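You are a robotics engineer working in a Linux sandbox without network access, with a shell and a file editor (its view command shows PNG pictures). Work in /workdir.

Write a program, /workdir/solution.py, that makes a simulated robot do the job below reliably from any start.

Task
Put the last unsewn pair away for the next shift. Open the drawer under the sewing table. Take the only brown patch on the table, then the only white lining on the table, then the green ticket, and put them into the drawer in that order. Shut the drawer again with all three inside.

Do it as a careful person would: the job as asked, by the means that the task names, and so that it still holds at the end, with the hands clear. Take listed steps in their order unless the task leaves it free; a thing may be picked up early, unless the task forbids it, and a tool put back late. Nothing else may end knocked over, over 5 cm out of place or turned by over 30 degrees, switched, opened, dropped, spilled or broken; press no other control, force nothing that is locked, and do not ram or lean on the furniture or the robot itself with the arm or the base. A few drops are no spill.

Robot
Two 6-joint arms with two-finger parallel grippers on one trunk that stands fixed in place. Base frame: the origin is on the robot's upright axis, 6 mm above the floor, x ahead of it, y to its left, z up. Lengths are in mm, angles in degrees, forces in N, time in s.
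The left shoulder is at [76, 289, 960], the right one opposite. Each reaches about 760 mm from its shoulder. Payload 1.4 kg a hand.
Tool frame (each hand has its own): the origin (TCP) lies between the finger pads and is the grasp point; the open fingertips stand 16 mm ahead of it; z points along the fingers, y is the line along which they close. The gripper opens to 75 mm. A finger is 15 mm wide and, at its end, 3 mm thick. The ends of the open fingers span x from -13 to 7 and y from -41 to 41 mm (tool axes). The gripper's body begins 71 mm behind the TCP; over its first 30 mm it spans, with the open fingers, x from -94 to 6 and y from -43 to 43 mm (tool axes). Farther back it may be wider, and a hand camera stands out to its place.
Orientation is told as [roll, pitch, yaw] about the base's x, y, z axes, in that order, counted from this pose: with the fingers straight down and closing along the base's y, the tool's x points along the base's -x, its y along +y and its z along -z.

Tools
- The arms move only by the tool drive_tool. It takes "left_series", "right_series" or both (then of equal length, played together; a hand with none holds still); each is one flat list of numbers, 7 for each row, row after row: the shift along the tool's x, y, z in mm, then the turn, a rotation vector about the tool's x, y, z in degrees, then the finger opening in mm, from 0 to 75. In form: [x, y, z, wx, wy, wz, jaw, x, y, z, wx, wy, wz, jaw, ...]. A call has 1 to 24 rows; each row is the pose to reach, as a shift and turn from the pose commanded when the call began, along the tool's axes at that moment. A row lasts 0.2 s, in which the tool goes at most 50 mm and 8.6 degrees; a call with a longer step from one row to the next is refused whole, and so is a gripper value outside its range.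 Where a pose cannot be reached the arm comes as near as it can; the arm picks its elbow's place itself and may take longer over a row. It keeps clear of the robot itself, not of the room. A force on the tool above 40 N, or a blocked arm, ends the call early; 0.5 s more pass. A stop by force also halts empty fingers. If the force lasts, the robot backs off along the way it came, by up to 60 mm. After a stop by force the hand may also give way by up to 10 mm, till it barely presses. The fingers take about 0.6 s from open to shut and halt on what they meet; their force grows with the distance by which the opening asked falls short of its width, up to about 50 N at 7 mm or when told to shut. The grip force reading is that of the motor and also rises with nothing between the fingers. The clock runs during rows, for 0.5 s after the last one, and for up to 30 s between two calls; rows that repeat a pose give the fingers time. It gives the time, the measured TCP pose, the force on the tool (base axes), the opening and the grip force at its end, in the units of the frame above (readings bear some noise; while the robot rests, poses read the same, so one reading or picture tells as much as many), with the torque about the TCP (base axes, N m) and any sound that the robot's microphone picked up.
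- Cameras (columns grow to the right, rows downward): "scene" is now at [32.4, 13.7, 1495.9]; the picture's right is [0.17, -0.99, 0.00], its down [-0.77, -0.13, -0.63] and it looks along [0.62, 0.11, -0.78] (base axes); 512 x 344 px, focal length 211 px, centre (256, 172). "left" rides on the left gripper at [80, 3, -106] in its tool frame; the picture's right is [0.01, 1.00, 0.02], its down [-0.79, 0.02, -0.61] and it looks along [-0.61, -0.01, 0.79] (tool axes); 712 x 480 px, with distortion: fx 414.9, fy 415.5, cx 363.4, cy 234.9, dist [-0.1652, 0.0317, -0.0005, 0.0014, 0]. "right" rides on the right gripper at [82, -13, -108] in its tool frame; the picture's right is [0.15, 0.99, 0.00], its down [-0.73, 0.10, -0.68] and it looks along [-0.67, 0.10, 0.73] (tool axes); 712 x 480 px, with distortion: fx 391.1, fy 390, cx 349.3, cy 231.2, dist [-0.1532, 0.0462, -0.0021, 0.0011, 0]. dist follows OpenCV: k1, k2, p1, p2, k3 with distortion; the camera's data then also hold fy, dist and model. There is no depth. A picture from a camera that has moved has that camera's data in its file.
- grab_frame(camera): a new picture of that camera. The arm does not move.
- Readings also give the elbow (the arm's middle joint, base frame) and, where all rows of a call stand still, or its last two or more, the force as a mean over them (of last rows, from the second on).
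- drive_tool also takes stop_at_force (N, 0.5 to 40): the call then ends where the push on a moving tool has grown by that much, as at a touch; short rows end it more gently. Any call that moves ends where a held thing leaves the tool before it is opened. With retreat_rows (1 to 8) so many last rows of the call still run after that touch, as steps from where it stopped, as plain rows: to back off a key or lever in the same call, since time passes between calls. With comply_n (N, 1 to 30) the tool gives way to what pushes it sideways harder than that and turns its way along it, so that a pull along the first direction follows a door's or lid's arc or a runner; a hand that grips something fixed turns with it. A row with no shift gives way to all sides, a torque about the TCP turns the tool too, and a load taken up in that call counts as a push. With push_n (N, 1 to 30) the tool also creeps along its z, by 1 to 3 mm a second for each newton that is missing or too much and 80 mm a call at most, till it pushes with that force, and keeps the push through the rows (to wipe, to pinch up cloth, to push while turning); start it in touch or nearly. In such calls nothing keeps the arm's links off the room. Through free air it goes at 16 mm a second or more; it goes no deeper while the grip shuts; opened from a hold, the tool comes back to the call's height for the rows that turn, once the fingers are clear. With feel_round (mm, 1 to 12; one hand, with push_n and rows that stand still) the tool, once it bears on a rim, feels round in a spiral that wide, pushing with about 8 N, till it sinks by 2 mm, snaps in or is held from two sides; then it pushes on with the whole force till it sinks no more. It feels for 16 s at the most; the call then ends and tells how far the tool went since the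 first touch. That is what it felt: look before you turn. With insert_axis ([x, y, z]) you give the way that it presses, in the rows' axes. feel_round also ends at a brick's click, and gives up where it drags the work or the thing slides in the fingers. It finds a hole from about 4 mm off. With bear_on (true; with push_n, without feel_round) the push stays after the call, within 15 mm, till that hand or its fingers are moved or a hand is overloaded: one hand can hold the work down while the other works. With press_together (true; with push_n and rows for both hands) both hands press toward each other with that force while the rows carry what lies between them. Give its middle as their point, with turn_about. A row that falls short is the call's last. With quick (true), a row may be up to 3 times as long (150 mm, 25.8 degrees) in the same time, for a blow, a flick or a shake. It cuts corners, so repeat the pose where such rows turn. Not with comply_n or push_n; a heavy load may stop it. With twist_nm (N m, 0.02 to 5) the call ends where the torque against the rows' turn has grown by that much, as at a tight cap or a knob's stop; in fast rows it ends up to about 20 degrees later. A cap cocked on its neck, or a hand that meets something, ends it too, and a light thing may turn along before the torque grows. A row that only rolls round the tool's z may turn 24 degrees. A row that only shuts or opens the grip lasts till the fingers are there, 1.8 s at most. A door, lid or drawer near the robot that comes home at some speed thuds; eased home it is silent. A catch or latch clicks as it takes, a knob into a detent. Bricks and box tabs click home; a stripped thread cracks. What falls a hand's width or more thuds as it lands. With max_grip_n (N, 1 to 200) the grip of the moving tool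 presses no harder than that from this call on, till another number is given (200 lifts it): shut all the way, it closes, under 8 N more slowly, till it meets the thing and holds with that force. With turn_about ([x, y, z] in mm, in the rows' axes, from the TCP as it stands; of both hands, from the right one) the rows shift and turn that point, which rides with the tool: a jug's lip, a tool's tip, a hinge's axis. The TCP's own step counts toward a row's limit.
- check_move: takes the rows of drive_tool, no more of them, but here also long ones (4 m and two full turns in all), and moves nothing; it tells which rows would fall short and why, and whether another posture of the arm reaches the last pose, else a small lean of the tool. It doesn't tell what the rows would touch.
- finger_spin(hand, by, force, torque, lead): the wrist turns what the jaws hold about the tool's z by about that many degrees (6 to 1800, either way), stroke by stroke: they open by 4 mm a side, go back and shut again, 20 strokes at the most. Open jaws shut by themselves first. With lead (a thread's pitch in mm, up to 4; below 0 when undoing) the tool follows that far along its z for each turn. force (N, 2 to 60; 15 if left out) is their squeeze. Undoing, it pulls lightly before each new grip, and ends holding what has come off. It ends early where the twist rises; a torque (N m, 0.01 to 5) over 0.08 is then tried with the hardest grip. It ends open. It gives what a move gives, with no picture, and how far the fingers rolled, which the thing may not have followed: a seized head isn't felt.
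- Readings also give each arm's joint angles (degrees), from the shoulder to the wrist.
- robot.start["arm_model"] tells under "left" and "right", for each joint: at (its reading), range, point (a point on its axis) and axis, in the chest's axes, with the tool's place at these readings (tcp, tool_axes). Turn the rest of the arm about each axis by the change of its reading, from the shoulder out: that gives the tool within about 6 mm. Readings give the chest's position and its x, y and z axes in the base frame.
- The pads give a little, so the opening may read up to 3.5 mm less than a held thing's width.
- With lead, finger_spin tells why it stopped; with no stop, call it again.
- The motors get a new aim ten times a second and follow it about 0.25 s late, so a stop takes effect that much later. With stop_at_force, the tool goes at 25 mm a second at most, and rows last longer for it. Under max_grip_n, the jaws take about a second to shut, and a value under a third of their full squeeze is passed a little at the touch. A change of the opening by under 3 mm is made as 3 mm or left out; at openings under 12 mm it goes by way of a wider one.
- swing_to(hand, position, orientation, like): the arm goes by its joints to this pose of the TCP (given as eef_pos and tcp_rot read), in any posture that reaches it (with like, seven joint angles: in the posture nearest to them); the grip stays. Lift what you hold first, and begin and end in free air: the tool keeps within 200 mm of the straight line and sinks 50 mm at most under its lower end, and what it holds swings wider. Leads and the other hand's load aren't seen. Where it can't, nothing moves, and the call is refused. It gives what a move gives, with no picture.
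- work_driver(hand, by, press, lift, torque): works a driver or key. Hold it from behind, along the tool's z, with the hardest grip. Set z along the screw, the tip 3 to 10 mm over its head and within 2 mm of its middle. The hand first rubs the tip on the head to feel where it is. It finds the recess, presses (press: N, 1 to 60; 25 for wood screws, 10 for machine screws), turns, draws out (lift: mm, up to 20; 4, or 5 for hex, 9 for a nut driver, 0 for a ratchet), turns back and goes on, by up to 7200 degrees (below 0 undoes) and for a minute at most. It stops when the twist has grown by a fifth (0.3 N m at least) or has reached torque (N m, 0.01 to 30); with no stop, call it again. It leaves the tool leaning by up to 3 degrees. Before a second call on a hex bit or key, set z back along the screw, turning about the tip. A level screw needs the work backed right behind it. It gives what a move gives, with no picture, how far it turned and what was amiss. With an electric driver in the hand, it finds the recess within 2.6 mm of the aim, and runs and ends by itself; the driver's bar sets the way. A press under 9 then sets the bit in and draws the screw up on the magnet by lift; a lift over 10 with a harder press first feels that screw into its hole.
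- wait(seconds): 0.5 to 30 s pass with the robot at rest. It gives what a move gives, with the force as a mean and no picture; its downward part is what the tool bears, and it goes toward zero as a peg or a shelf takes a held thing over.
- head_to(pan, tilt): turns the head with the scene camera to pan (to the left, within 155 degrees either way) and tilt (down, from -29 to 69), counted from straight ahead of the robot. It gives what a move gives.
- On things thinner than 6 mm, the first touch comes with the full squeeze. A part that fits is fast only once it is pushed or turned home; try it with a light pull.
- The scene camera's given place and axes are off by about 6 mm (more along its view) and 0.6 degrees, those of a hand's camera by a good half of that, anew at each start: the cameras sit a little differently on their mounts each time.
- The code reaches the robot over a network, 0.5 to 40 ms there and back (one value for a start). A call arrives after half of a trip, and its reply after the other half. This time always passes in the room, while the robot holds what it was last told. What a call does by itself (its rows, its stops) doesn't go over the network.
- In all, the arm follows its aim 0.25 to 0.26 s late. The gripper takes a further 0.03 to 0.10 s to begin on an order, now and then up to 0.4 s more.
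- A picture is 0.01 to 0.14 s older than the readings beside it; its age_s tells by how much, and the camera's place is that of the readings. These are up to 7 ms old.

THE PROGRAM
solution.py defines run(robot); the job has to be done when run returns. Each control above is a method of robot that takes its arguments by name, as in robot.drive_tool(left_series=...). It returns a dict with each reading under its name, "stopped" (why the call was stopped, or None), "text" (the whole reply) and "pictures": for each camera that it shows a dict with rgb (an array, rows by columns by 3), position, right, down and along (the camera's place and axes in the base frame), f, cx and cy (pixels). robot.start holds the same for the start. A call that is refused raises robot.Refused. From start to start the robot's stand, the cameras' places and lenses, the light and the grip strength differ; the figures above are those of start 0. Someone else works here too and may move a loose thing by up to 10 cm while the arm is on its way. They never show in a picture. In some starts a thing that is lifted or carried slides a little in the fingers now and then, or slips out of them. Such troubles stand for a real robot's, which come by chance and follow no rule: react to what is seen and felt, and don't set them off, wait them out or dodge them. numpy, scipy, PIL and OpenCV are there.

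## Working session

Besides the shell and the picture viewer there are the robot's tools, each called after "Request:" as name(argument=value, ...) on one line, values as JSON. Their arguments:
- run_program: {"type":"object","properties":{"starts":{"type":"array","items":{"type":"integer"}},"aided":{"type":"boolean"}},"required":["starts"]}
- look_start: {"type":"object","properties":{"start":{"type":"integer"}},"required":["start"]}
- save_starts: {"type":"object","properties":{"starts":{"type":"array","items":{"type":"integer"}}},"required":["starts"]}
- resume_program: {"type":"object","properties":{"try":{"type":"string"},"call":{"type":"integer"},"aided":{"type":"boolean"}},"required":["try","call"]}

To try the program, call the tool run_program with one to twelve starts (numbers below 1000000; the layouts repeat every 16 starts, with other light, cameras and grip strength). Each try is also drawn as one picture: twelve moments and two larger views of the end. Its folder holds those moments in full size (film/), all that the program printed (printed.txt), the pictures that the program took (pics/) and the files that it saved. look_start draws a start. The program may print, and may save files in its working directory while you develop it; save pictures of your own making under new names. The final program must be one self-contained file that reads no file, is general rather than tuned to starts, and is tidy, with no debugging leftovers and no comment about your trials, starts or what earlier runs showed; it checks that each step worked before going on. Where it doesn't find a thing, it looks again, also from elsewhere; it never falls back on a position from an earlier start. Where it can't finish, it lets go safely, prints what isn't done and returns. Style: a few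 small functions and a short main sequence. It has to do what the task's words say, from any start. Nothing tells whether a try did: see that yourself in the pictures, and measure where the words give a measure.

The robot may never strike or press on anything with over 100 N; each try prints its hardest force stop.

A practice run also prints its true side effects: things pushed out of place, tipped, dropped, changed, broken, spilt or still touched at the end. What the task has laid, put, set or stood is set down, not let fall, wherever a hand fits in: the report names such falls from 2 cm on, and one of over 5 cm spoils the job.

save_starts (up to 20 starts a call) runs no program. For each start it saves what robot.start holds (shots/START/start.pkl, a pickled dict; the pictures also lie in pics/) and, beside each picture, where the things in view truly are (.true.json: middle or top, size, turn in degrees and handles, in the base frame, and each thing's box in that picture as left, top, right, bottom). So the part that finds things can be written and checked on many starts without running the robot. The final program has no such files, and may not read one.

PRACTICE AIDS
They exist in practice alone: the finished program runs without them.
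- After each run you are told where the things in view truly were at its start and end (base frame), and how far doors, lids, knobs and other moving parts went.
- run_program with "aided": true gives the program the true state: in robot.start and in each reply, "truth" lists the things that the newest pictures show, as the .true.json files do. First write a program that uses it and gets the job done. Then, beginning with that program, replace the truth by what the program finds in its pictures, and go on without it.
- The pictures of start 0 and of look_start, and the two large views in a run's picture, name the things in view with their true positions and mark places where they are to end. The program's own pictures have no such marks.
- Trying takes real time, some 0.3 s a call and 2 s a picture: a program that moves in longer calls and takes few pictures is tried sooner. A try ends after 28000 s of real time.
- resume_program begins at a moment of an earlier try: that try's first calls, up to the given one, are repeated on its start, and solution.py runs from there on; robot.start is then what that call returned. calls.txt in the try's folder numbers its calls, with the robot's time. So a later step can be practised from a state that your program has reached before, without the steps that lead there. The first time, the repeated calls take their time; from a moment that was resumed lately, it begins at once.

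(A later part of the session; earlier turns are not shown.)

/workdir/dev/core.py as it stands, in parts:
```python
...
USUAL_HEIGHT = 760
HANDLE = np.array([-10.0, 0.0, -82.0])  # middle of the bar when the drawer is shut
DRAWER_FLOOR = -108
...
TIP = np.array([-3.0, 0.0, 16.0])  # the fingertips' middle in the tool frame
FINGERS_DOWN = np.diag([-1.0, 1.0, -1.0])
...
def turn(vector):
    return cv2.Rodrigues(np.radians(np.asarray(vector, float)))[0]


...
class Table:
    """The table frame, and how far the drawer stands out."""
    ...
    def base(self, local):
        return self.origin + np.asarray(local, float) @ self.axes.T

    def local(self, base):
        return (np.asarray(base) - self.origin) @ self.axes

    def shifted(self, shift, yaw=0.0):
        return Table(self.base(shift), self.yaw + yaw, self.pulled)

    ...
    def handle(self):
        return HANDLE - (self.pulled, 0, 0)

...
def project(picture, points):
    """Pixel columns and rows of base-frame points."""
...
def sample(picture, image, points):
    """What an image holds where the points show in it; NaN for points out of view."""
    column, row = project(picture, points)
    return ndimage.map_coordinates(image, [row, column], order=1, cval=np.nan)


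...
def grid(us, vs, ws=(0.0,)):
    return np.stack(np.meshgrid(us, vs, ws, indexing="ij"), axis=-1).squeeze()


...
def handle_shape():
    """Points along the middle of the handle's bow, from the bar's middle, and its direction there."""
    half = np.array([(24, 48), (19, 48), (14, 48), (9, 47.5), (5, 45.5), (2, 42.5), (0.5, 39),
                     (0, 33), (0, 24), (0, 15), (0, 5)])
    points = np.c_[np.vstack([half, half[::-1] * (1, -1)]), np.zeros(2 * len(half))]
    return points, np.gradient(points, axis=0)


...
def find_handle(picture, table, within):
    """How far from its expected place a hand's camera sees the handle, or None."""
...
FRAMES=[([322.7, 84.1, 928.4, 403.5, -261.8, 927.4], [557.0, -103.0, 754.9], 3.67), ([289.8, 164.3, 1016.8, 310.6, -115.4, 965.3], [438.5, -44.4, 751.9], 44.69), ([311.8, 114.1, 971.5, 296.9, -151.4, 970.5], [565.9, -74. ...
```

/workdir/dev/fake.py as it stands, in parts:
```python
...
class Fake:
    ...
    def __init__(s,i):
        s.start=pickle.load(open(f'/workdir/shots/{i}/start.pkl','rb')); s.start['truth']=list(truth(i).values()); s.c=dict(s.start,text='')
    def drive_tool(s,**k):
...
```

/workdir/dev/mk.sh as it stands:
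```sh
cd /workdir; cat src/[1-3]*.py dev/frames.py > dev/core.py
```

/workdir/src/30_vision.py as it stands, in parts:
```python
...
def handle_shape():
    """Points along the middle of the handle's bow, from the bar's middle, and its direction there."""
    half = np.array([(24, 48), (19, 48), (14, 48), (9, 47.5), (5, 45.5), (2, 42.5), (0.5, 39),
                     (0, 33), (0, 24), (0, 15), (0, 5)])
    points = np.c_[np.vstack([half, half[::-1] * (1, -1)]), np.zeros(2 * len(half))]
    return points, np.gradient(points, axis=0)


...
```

View /workdir/dev/o.png

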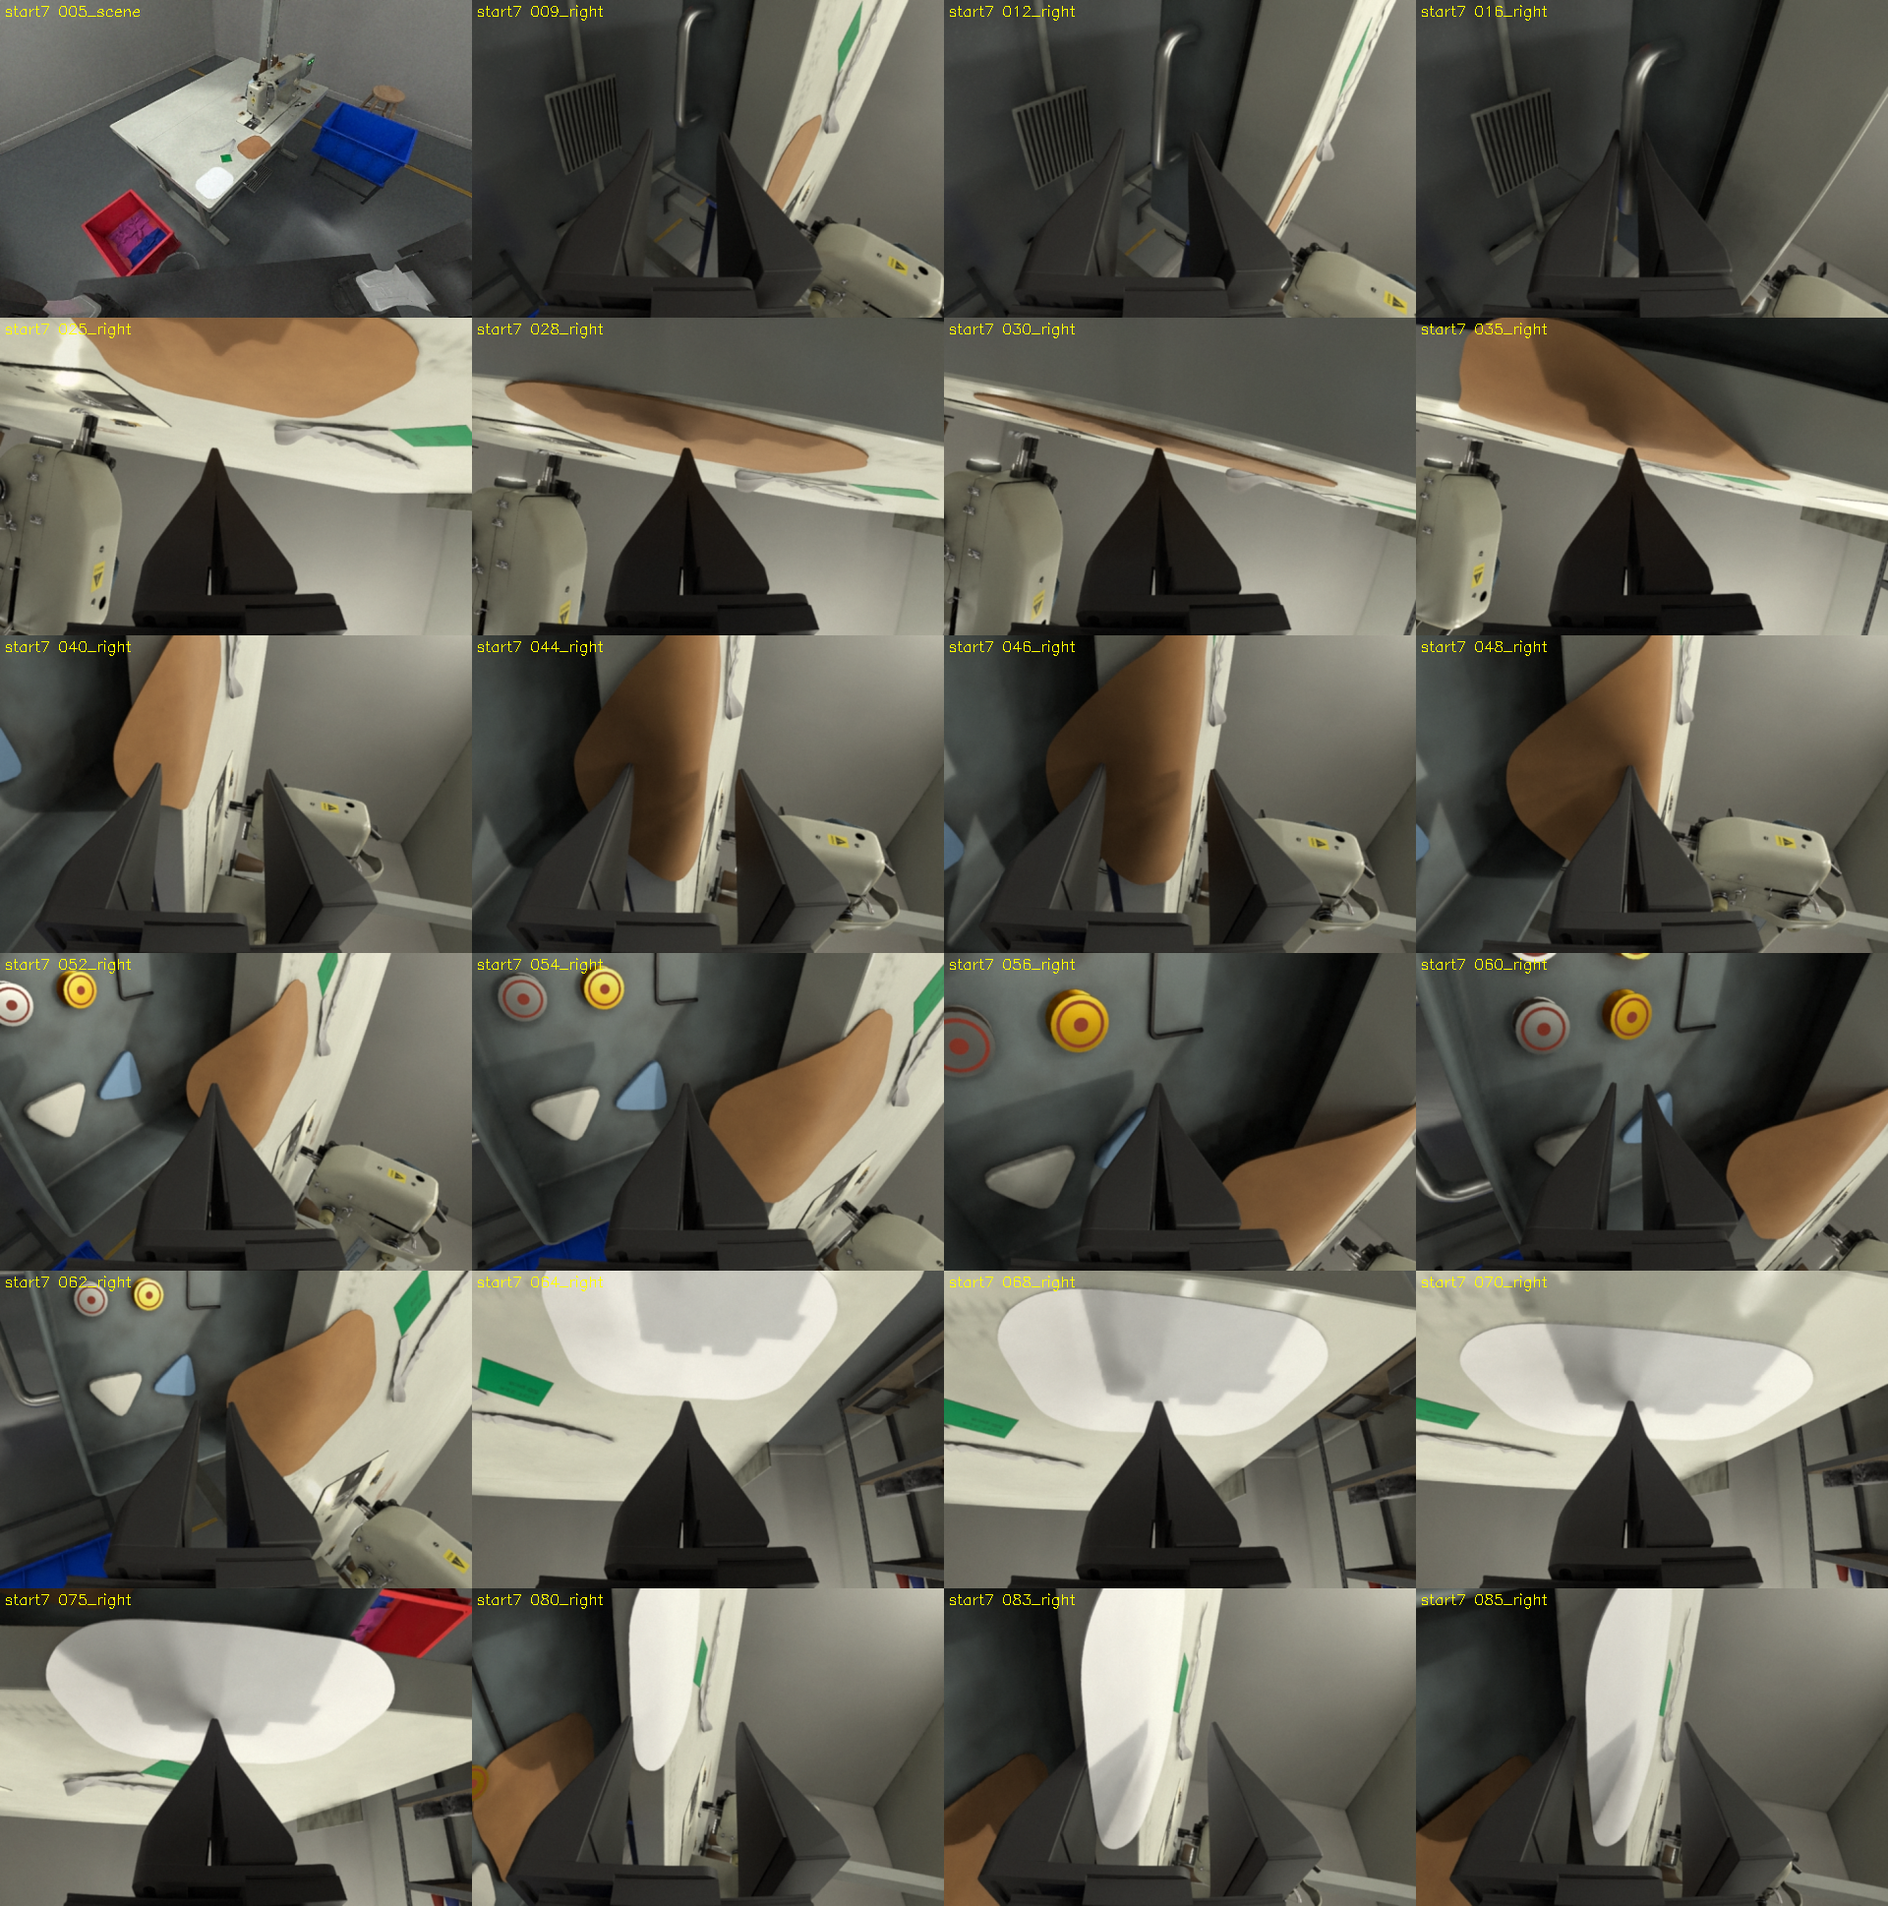

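```bash
cd /workdir && python - <<'E'
import re,numpy as np
exec(open('dev/frames.py').read())
N=[(a,[round(o[0]+4.5*np.cos(np.radians(y)),1),round(o[1]+4.5*np.sin(np.radians(y)),1),o[2]],y) for a,o,y in FRAMES]
open('dev/frames.py','w').write('FRAMES='+repr([([float(x) for x in o],y) for a,o,y in N])+'\n')
E
sed -i 's/HANDLE = np.array(\[-10.0/HANDLE = np.array([-14.5/' src/10_head.py; sh dev/mk.sh
python - <<'E'
import json,pickle
for i in (0,1,2,16,17,32):
    T={}
    for c in ['scene','left','right']:
        for t in json.load(open(f'shots/{i}/pics/000_{c}.true.json'))['things']: T[t['name']]=t
    print(i,T['table drawer'])
    print({n:T[n].get('size') for n in T})
E
cat > dev/t.py <<'E'
import sys,pickle,glob; sys.path.insert(0,'dev')
from core import *
np.set_printoptions(precision=1,suppress=True,linewidth=200)
ims=[]
for d in ('runs/007_start6','runs/007_start7'):
    for f in sorted(glob.glob(d+'/f*.pkl'))[1:4]:
        r=pickle.load(open(f,'rb')); cam=f.split('_')[-1][:-4]; pic=r['pictures'][cam]
        T=Table(*r['table']).shifted((4.5,0,0))
        o=find_handle(pic,T,24); s,x=find_handle.score
        R=Rotation.from_euler("xyz",r[cam+'_tcp_rot'],degrees=True).as_matrix()@FINGERS_DOWN
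        print(f,round(s,2),x,'in tool',(T.base(T.handle()+x[:3])-r[cam+'_eef_pos'])@R)
        im=np.ascontiguousarray((255*(pic['rgb'][:,:,::-1]/255)**.6).astype(np.uint8))
        pts,tg=(p@turn(x[3:]).T for p in handle_shape()); P=T.handle()+x[:3]+pts
        sw=np.cross(tg,P-T.local(pic['position'])); sw/=np.linalg.norm(sw,axis=1,keepdims=True)
        for k in(-5,5):
            for c,w in zip(*project(pic,T.base(P+sw*k))): cv2.circle(im,(int(c),int(w)),1,(0,0,255),-1)
        for y in(-1,1):
            c,w=project(pic,r[cam+'_eef_pos']+R@(TIP+(0,y*r[cam+'_gripper_width']/2,0))); cv2.circle(im,(int(c),int(w)),2,(0,255,0),-1)
        for z in (0,-40):
            for c,w in zip(*project(pic,T.base(T.handle()+x[:3]+(grid([0],np.arange(-200,100,10),[z])-T.handle())@turn(x[3:]).T))): cv2.circle(im,(int(c),int(w)),1,(255,0,0),-1)
        ims.append(im[:340,150:])
cv2.imwrite('dev/o.png',np.vstack([np.hstack(ims[:3]),np.hstack(ims[3:])]))
E
python dev/t.py
```

```text
0 {'name': 'table drawer', 'centre': [726.0, -92.0, 659.0], 'handles': [[547.0, -104.0, 673.0]], 'moves': 'slides', 'axis': [-1.0, -0.06, 0.0], 'now': 0.0, 'shut_open': [0.0, 230.0], 'box': [343, 159, 568, 212]}
{'table drawer': None, 'brown patch': None, 'white lining': None, 'green bundle ticket': None, 'upper tension knob': None, 'needle bar': None, 'bobbin slide plate': None, 'foot pressure knob': None, 'presser foot': None, 'grey tie strip': None}
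1 {'name': 'table drawer', 'centre': [531.0, 47.0, 656.0], 'handles': [[404.0, -79.0, 670.0]], 'moves': 'slides', 'axis': [-0.71, -0.7, 0.0], 'now': 38.8, 'shut_open': [0.0, 230.0], 'box': [252, 63, 480, 244]}
{'table drawer': None, 'brown patch': None, 'white lining': None, 'green bundle ticket': None, 'silver bobbin': [24.0, 24.0, 11.0], 'white tailor chalk': [43.0, 48.0, 7.0], 'grey tie strip': None, 'thread take-up lever': None}
2 {'name': 'table drawer', 'centre': [656.0, 17.0, 661.0], 'handles': [[531.0, -110.0, 675.0]], 'moves': 'slides', 'axis': [-0.7, -0.71, 0.0], 'now': 40.1, 'shut_open': [0.0, 230.0], 'box': [338, 151, 549, 301]}
{'table drawer': None, 'brown patch': None, 'white lining': None, 'green bundle ticket': None, 'silver bobbin': [24.0, 24.0, 11.0], 'gold bobbin': [24.0, 24.0, 11.0]}
16 {'name': 'table drawer', 'centre': [726.0, -92.0, 659.0], 'handles': [[547.0, -104.0, 673.0]], 'moves': 'slides', 'axis': [-1.0, -0.06, 0.0], 'now': 0.0, 'shut_open': [0.0, 230.0], 'box': [312, 219, 486, 258]}
{'table drawer': None, 'brown patch': None, 'white lining': None, 'green bundle ticket': None, 'upper tension knob': None}
17 {'name': 'table drawer', 'centre': [531.0, 47.0, 656.0], 'handles': [[404.0, -79.0, 670.0]], 'moves': 'slides', 'axis': [-0.71, -0.7, 0.0], 'now': 38.8, 'shut_open': [0.0, 230.0], 'box': [261, 157, 444, 306]}
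{'table drawer': None, 'brown patch': None, 'white lining': None, 'green bundle ticket': None, 'silver bobbin': [24.0, 24.0, 11.0], 'grey tie strip': None, 'white tailor chalk': [43.0, 48.0, 7.0]}
32 {'name': 'table drawer', 'centre': [726.0, -92.0, 659.0], 'handles': [[547.0, -104.0, 673.0]], 'moves': 'slides', 'axis': [-1.0, -0.06, 0.0], 'now': 0.0, 'shut_open': [0.0, 230.0], 'box': [339, 183, 564, 239]}
{'table drawer': None, 'brown patch': None, 'white lining': None, 'green bundle ticket': None, 'upper tension knob': None, 'thread take-up lever': None, 'main tension knob': None}Traceback (most recent call last):
  File "/workdir/dev/t.py", line 10, in <module>
    R=Rotation.from_euler("xyz",r[cam+'_tcp_rot'],degrees=True).as_matrix()@FINGERS_DOWN
                                ~^^^^^^^^^^^^^^^^
KeyError: 'right_tcp_rot'
```

View /workdir/dev/o.png

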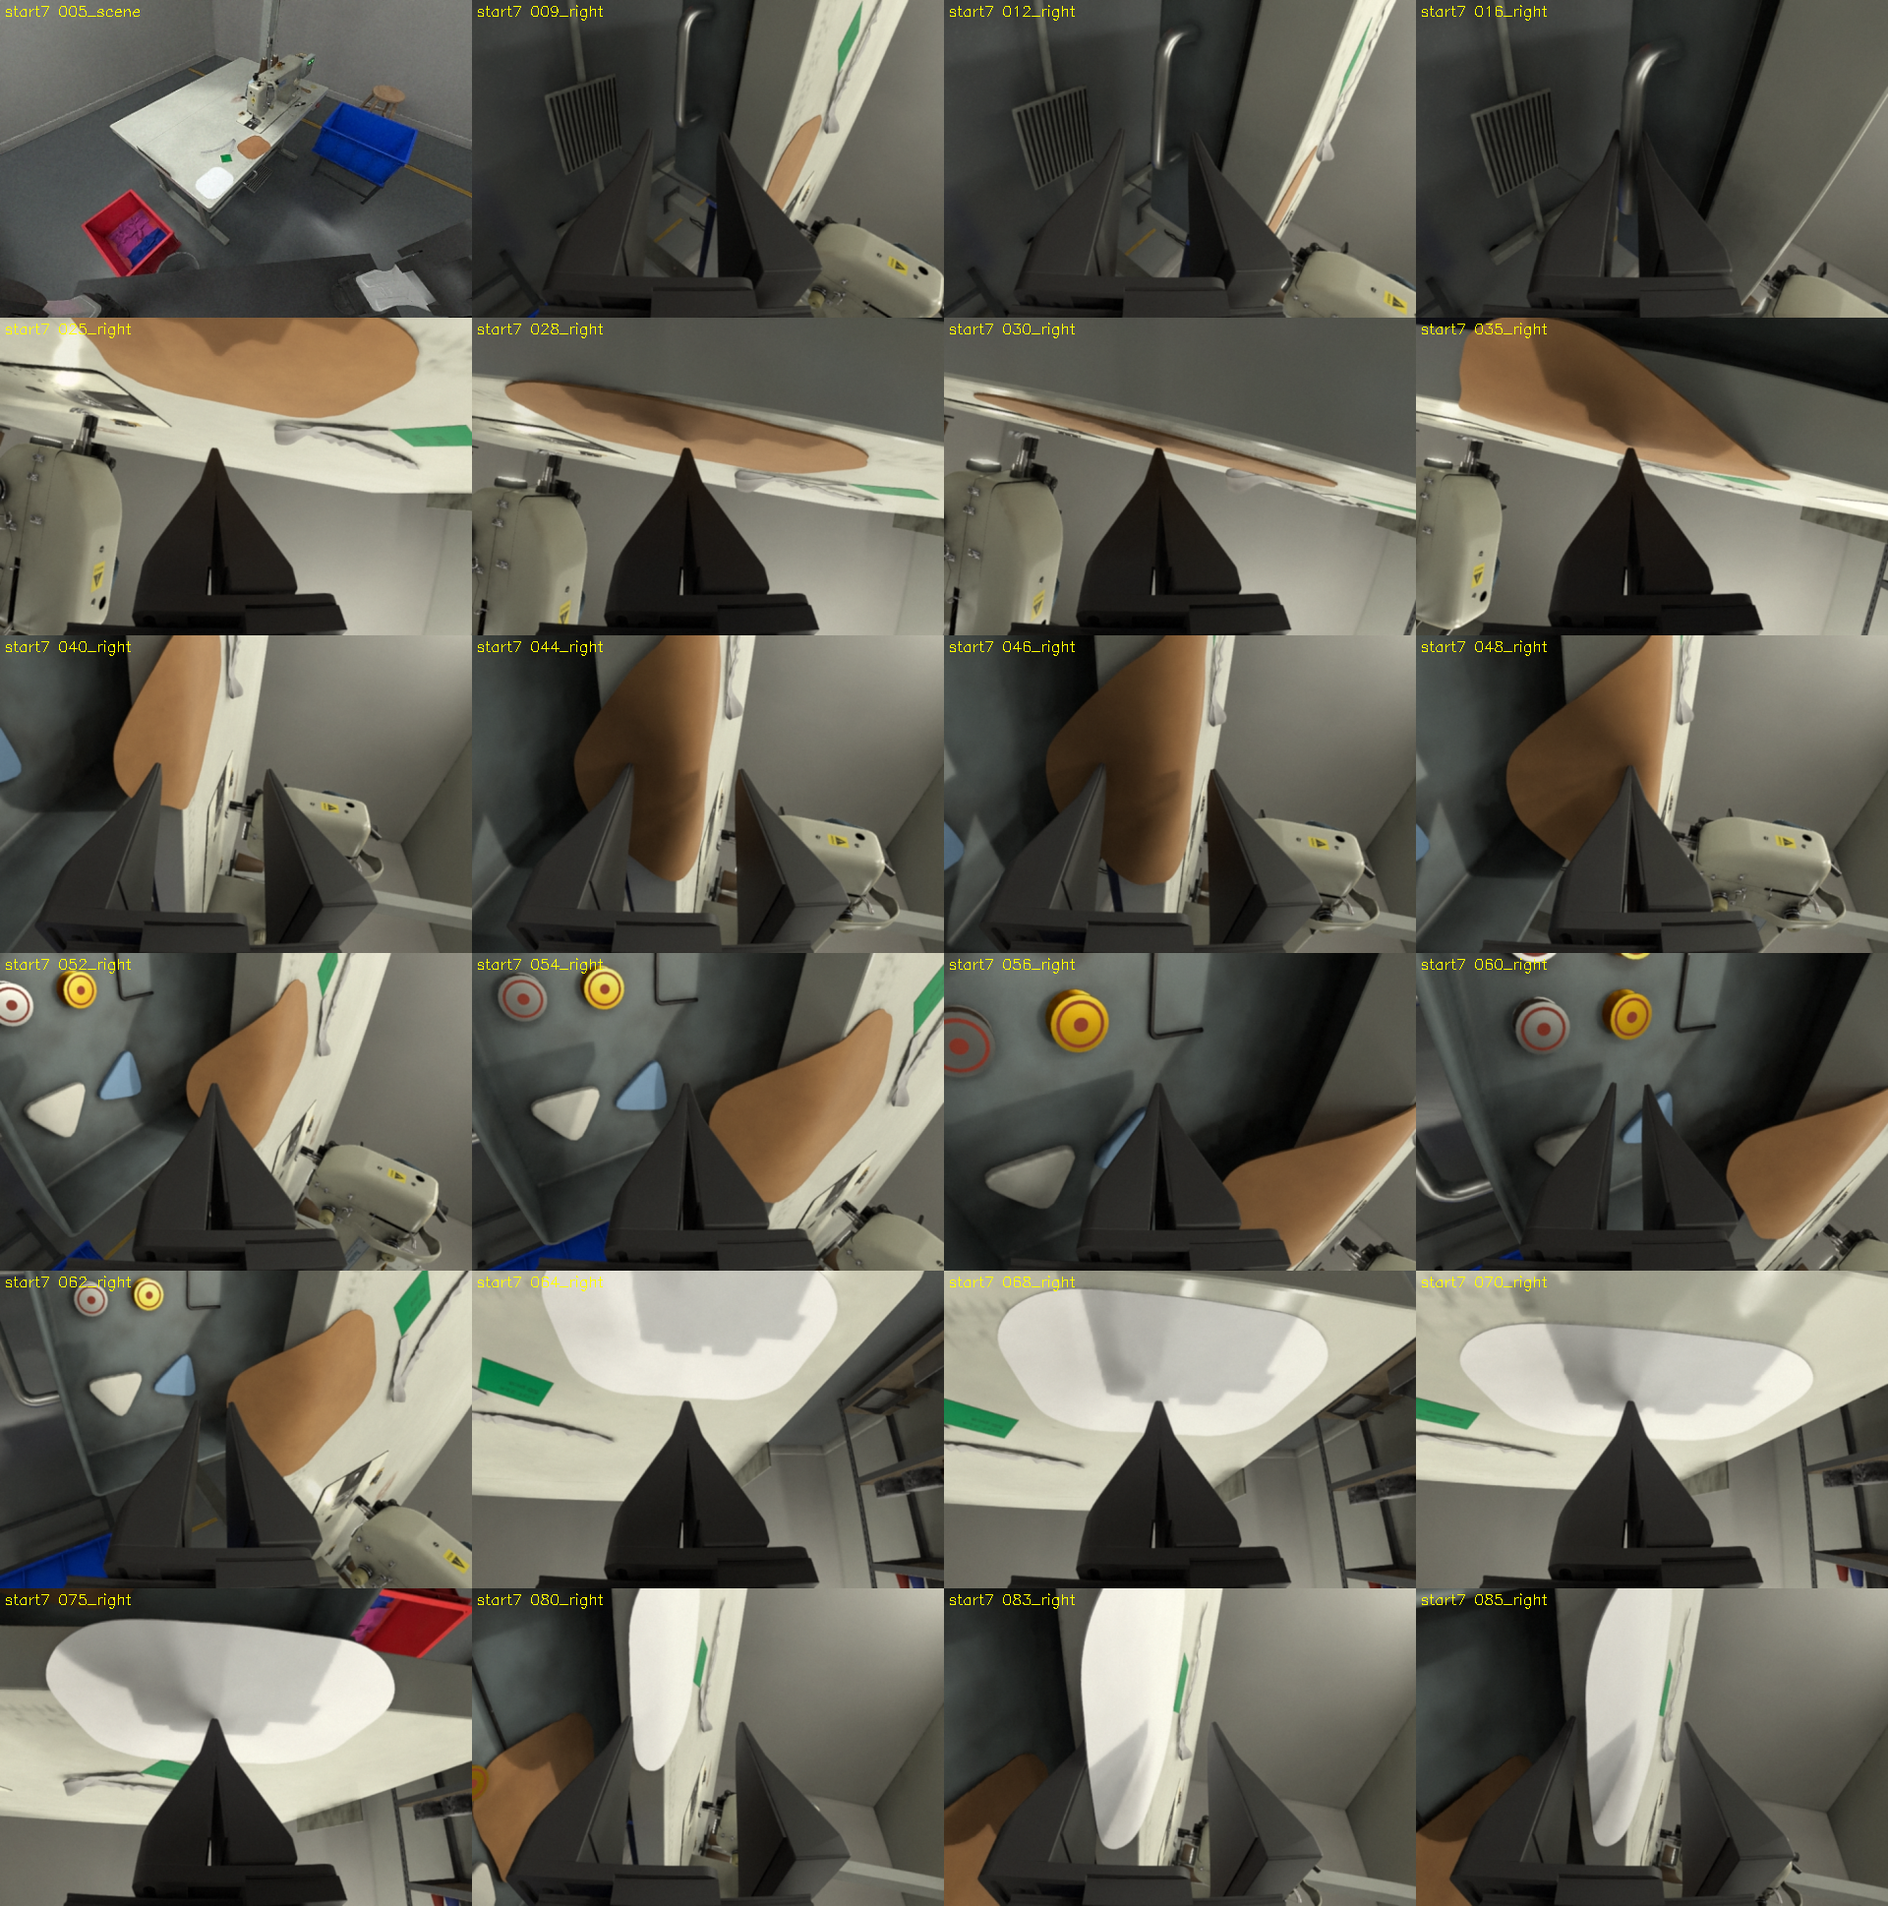

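```bash
cd /workdir && cat > dev/u.py <<'E'
import sys,pickle,glob,time; sys.path.insert(0,'/workdir/dev')
from core import *
np.set_printoptions(precision=1,suppress=True,linewidth=200)
def C(p): return np.column_stack([p['right'],p['down'],p['along']])
def toolpose(start,cam,pic):
    s=pickle.load(open(f'/workdir/shots/{start}/start.pkl','rb')); p0=s['pictures'][cam]
    R0=Rotation.from_euler("xyz",s[cam+'_tcp_rot'],degrees=True).as_matrix()@FINGERS_DOWN
    D=C(pic)@C(p0).T
    return pic['position']+D@(np.array(s[cam+'_eef_pos'])-p0['position']),D@R0
E
python - <<'E'
s=open('dev/t.py').read()
s=s.replace("from core import *","from u import *").replace("""R=Rotation.from_euler("xyz",r[cam+'_tcp_rot'],degrees=True).as_matrix()@FINGERS_DOWN""","r[cam+'_eef_pos'],R=toolpose(int(d[-1]),cam,pic); r[cam+'_gripper_width']=[34,34,10][len(ims)%3]")
open('dev/t.py','w').write(s)
E
rm dev/o.png; python dev/t.py
```

```text
runs/007_start6/f007_right.pkl 0.88 [18.2 -4.3 -5.3 -3.   1.4  1.1] in tool [ -8.7  10.  109.6]
runs/007_start6/f010_right.pkl 0.84 [16.1 -5.2 -3.4 -2.8 -0.2  2.3] in tool [-10.7   7.3  57.2]
runs/007_start6/f014_right.pkl 0.33 [ 6.5 -1.  -0.9  1.4  0.1 -3.9] in tool [-4.4 -0.5  6.1]
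runs/007_start7/f007_right.pkl 0.63 [ 12.1  -4.9 -10.1  -3.7   0.1  -3.3] in tool [ -1.9  -3.  112. ]
runs/007_start7/f010_right.pkl 0.52 [ 9.5 -5.1 -6.  -3.   0.4 -0.7] in tool [-7.9  2.2 57.2]
runs/007_start7/f014_right.pkl 0.28 [10.5 -3.8 -7.3 -1.   9.  -6.9] in tool [-5.8 -1.2 14. ]
```

View /workdir/dev/o.png

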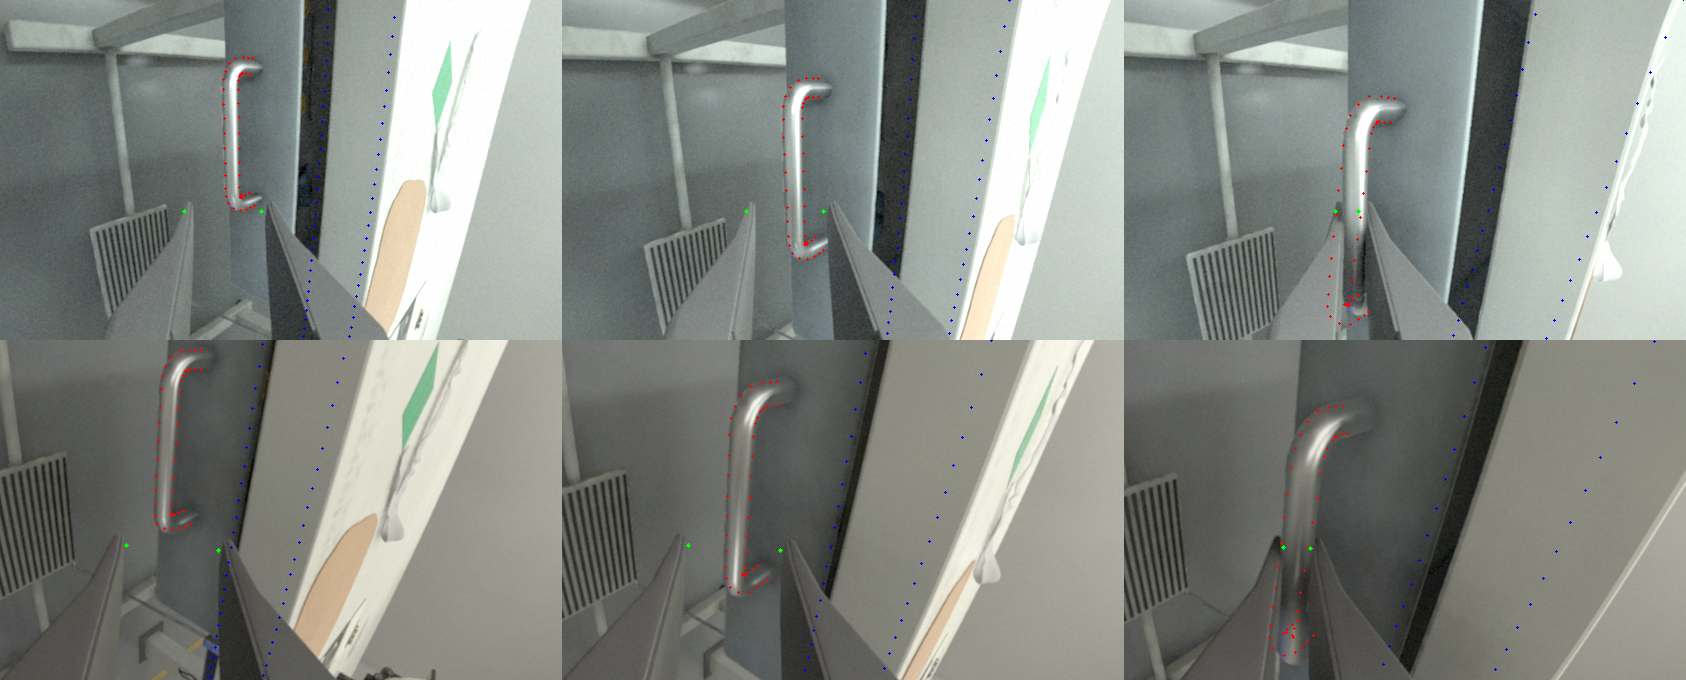

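```bash
cd /workdir && python - <<'E'
s=open('src/30_vision.py').read()
s=s.replace("""[(24, 48), (19, 48), (14, 48), (9, 47.5), (5, 45.5), (2, 42.5), (0.5, 39),
                     (0, 33), (0, 24), (0, 15), (0, 5)]""","""[(22, 44), (17, 44), (12, 44), (8, 43.5), (4.5, 41.5), (2, 39), (0.5, 35.5),
                     (0, 30), (0, 22), (0, 14), (0, 5)]""")
open('src/30_vision.py','w').write(s)
E
sh dev/mk.sh; python dev/t.py
```

```text
runs/007_start6/f007_right.pkl 0.88 [ 7.5 -2.3  2.9 -3.7 -0.3  0.5] in tool [-3.4  8.9 96.9]
runs/007_start6/f010_right.pkl 0.84 [ 6.2 -1.5  3.6 -3.6 -1.5  0.9] in tool [-4.1  5.9 46.5]
runs/007_start6/f014_right.pkl 0.3 [-2.5  3.9  6.2 -0.3  0.9 -5.3] in tool [ 3.4 -0.8 -3.6]
runs/007_start7/f007_right.pkl 0.62 [ 0.   1.  -0.1 -3.8 -0.5 -3.2] in tool [ 3.8 -3.5 96.3]
runs/007_start7/f010_right.pkl 0.49 [-0.6  2.2  1.8 -2.9 -4.3 -1.1] in tool [-0.5  1.4 44.5]
runs/007_start7/f014_right.pkl 0.3 [ 5.2 -0.9 -3.1 -1.4 12.1 -6.2] in tool [-2.9 -1.5  7.2]
```

View /workdir/dev/o.png

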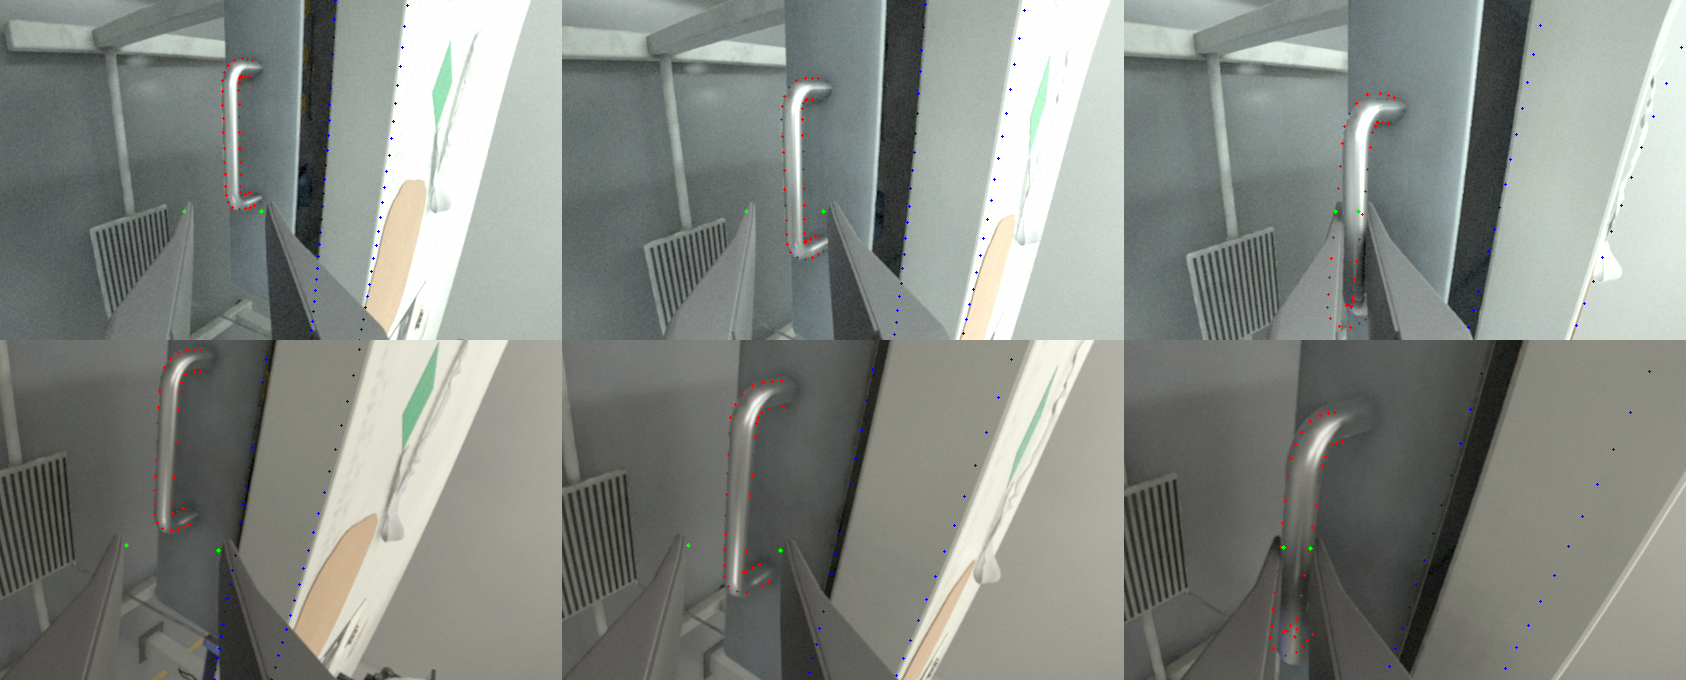

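```bash
cd /workdir && cat > dev/t2.py <<'E'
from u import *
def planview(pic,T):
    rgb=np.log(cv2.GaussianBlur(pic['rgb'].astype(np.float32),(0,0),1.0)+8)
    P=T.base(grid(np.arange(300,-60,-2.),np.arange(300,-260,-2.)))
    r,g,b=(sample(pic,rgb[...,k],P) for k in range(3))
    on=(T.local(P)[...,0]>10)&(T.local(P)[...,1]<270)&np.isfinite(r)
    if on.sum()<500: return None
    L=(r+g+b)/3; on&=L>np.percentile(L[on],90)-.7
    bl=b-(r+g)/2; rd=r-g
    m=np.median(bl[on]),np.median(rd[on])
    a=np.nan_to_num(np.exp(np.stack([b,g,r],-1))-8).clip(0,255).astype(np.uint8)
    c=cv2.applyColorMap((np.nan_to_num(bl-m[0])*900+128).clip(0,255).astype(np.uint8),cv2.COLORMAP_JET); c[np.isnan(r)]=0
    return np.hstack([a,c]),m
ims=[]
cams=sys.argv[1].split(',')
for i in list(range(16))+[16,17,19,23,28,29,32,39,44,45,1007,1015]:
    s=pickle.load(open(f'shots/{i}/start.pkl','rb')); T=Table(*FRAMES[i%16])
    for cam in cams:
        pic=s['pictures'][cam]; c,r=project(pic,T.base([76,170,0]))
        if not(0<c<712 and 0<r<400): continue
        o=planview(pic,T)
        if o: im=np.ascontiguousarray(o[0]); cv2.putText(im,f'{i}{cam[0]} {o[1][0]:.2f} {o[1][1]:.2f}',(3,14),0,.5,(255,0,255),1); ims.append(im)
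ims=ims[:30]
while len(ims)%3: ims.append(ims[0]*0)
cv2.imwrite('dev/o.png',np.vstack([np.hstack(ims[i:i+3]) for i in range(0,len(ims),3)]))
E
python dev/t2.py scene
```

```text
(no output)
```

View /workdir/dev/o.png

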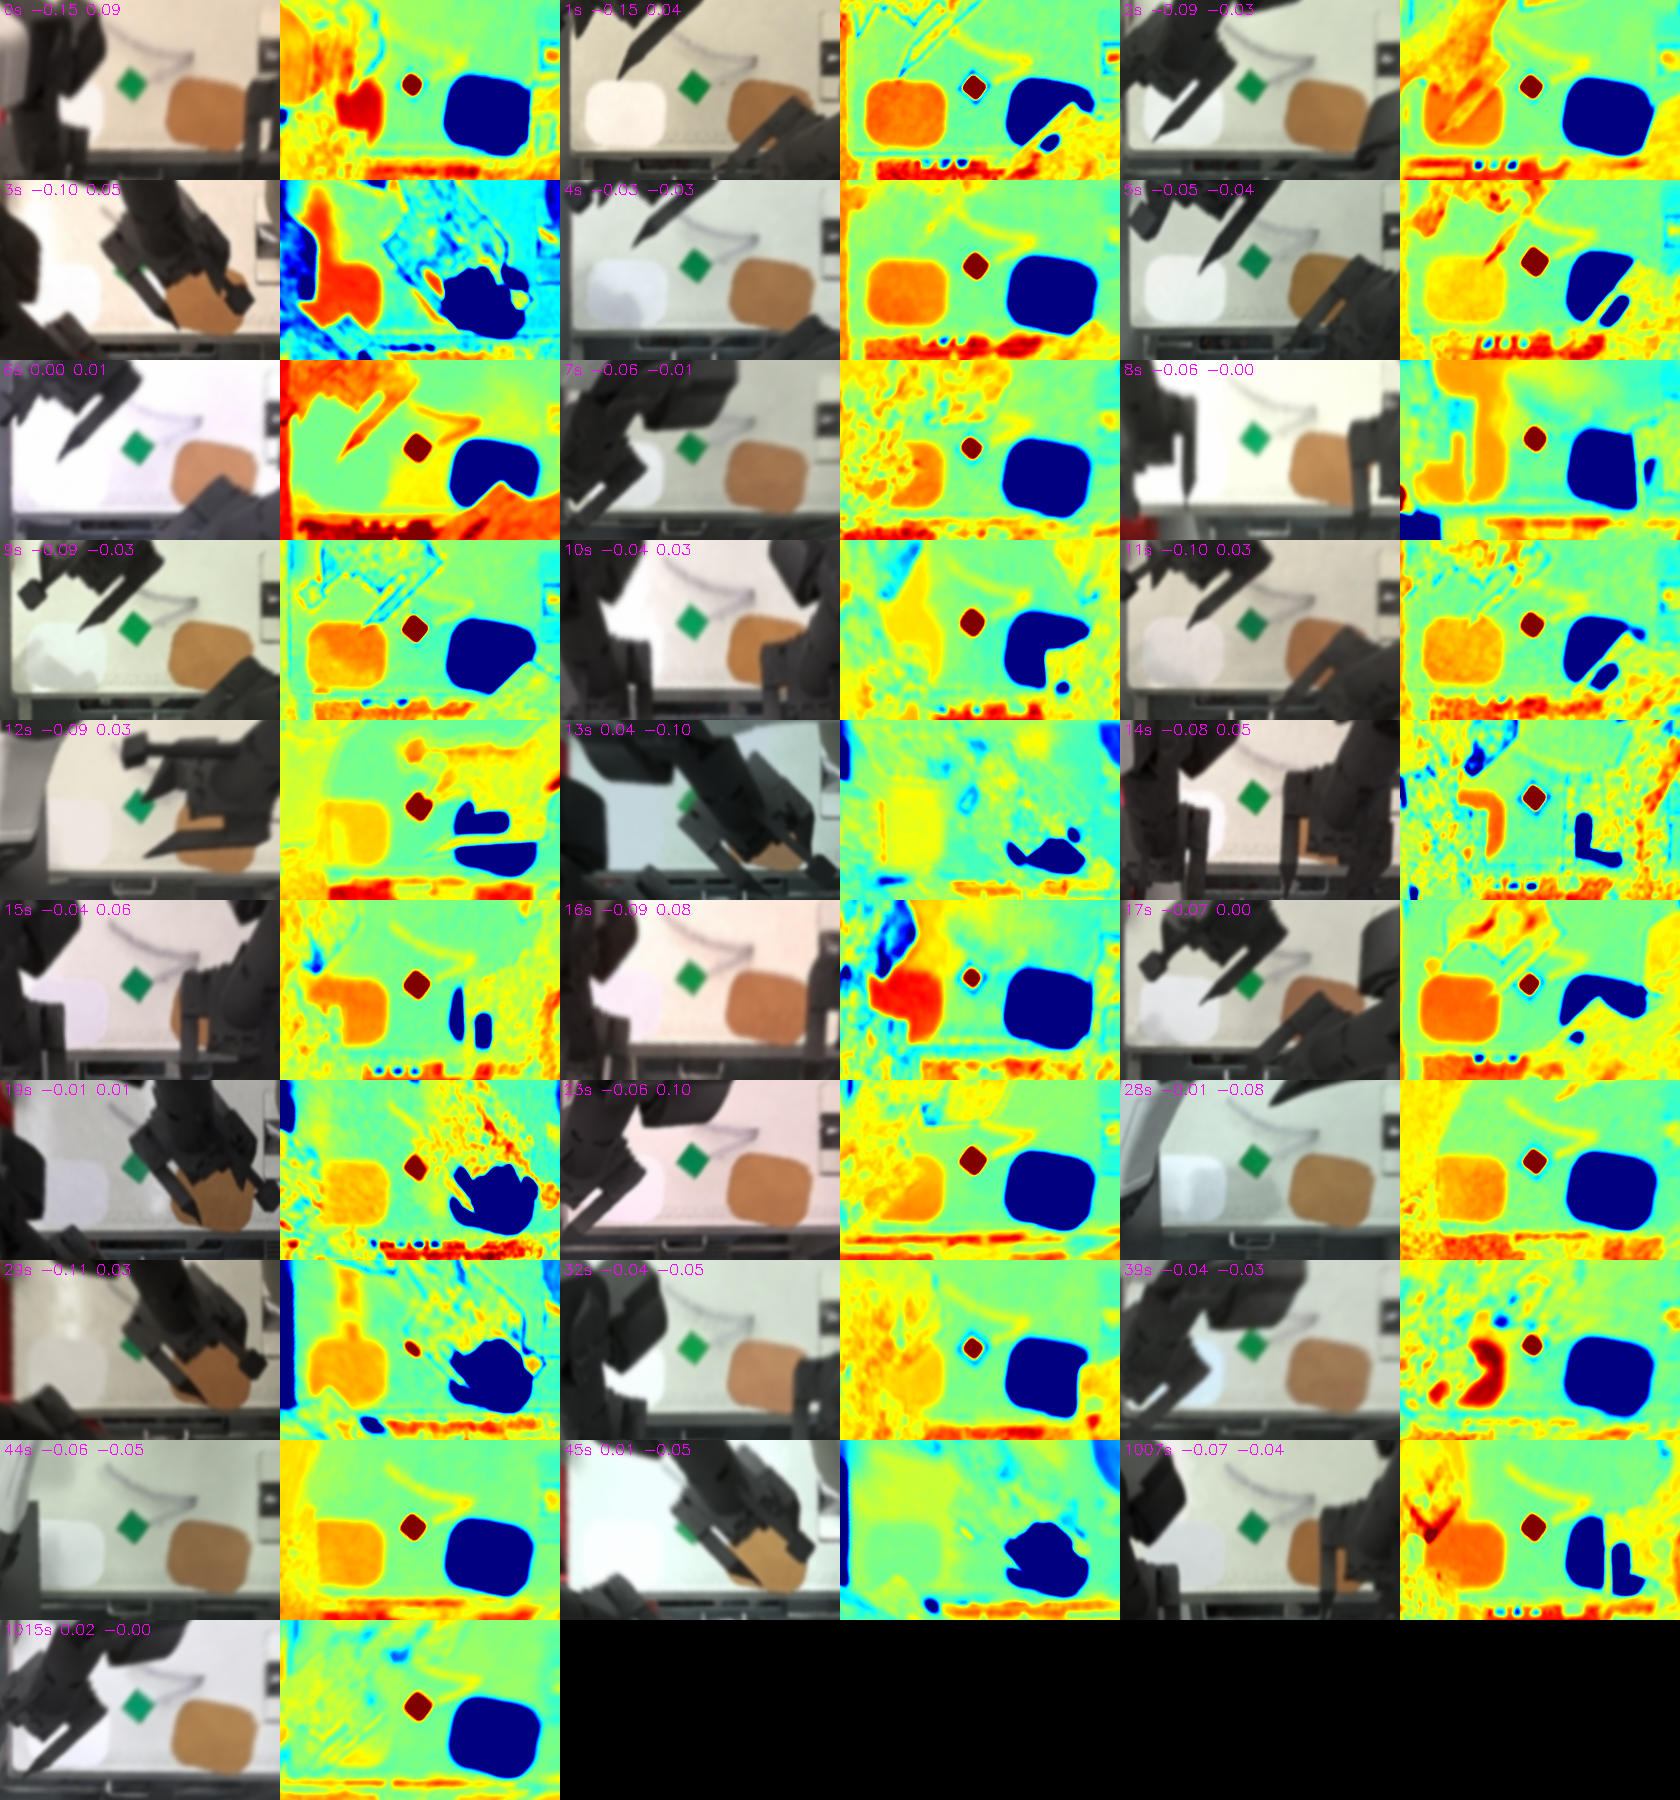

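```bash
cd /workdir && python dev/t2.py left,right
```

```text
(no output)
```

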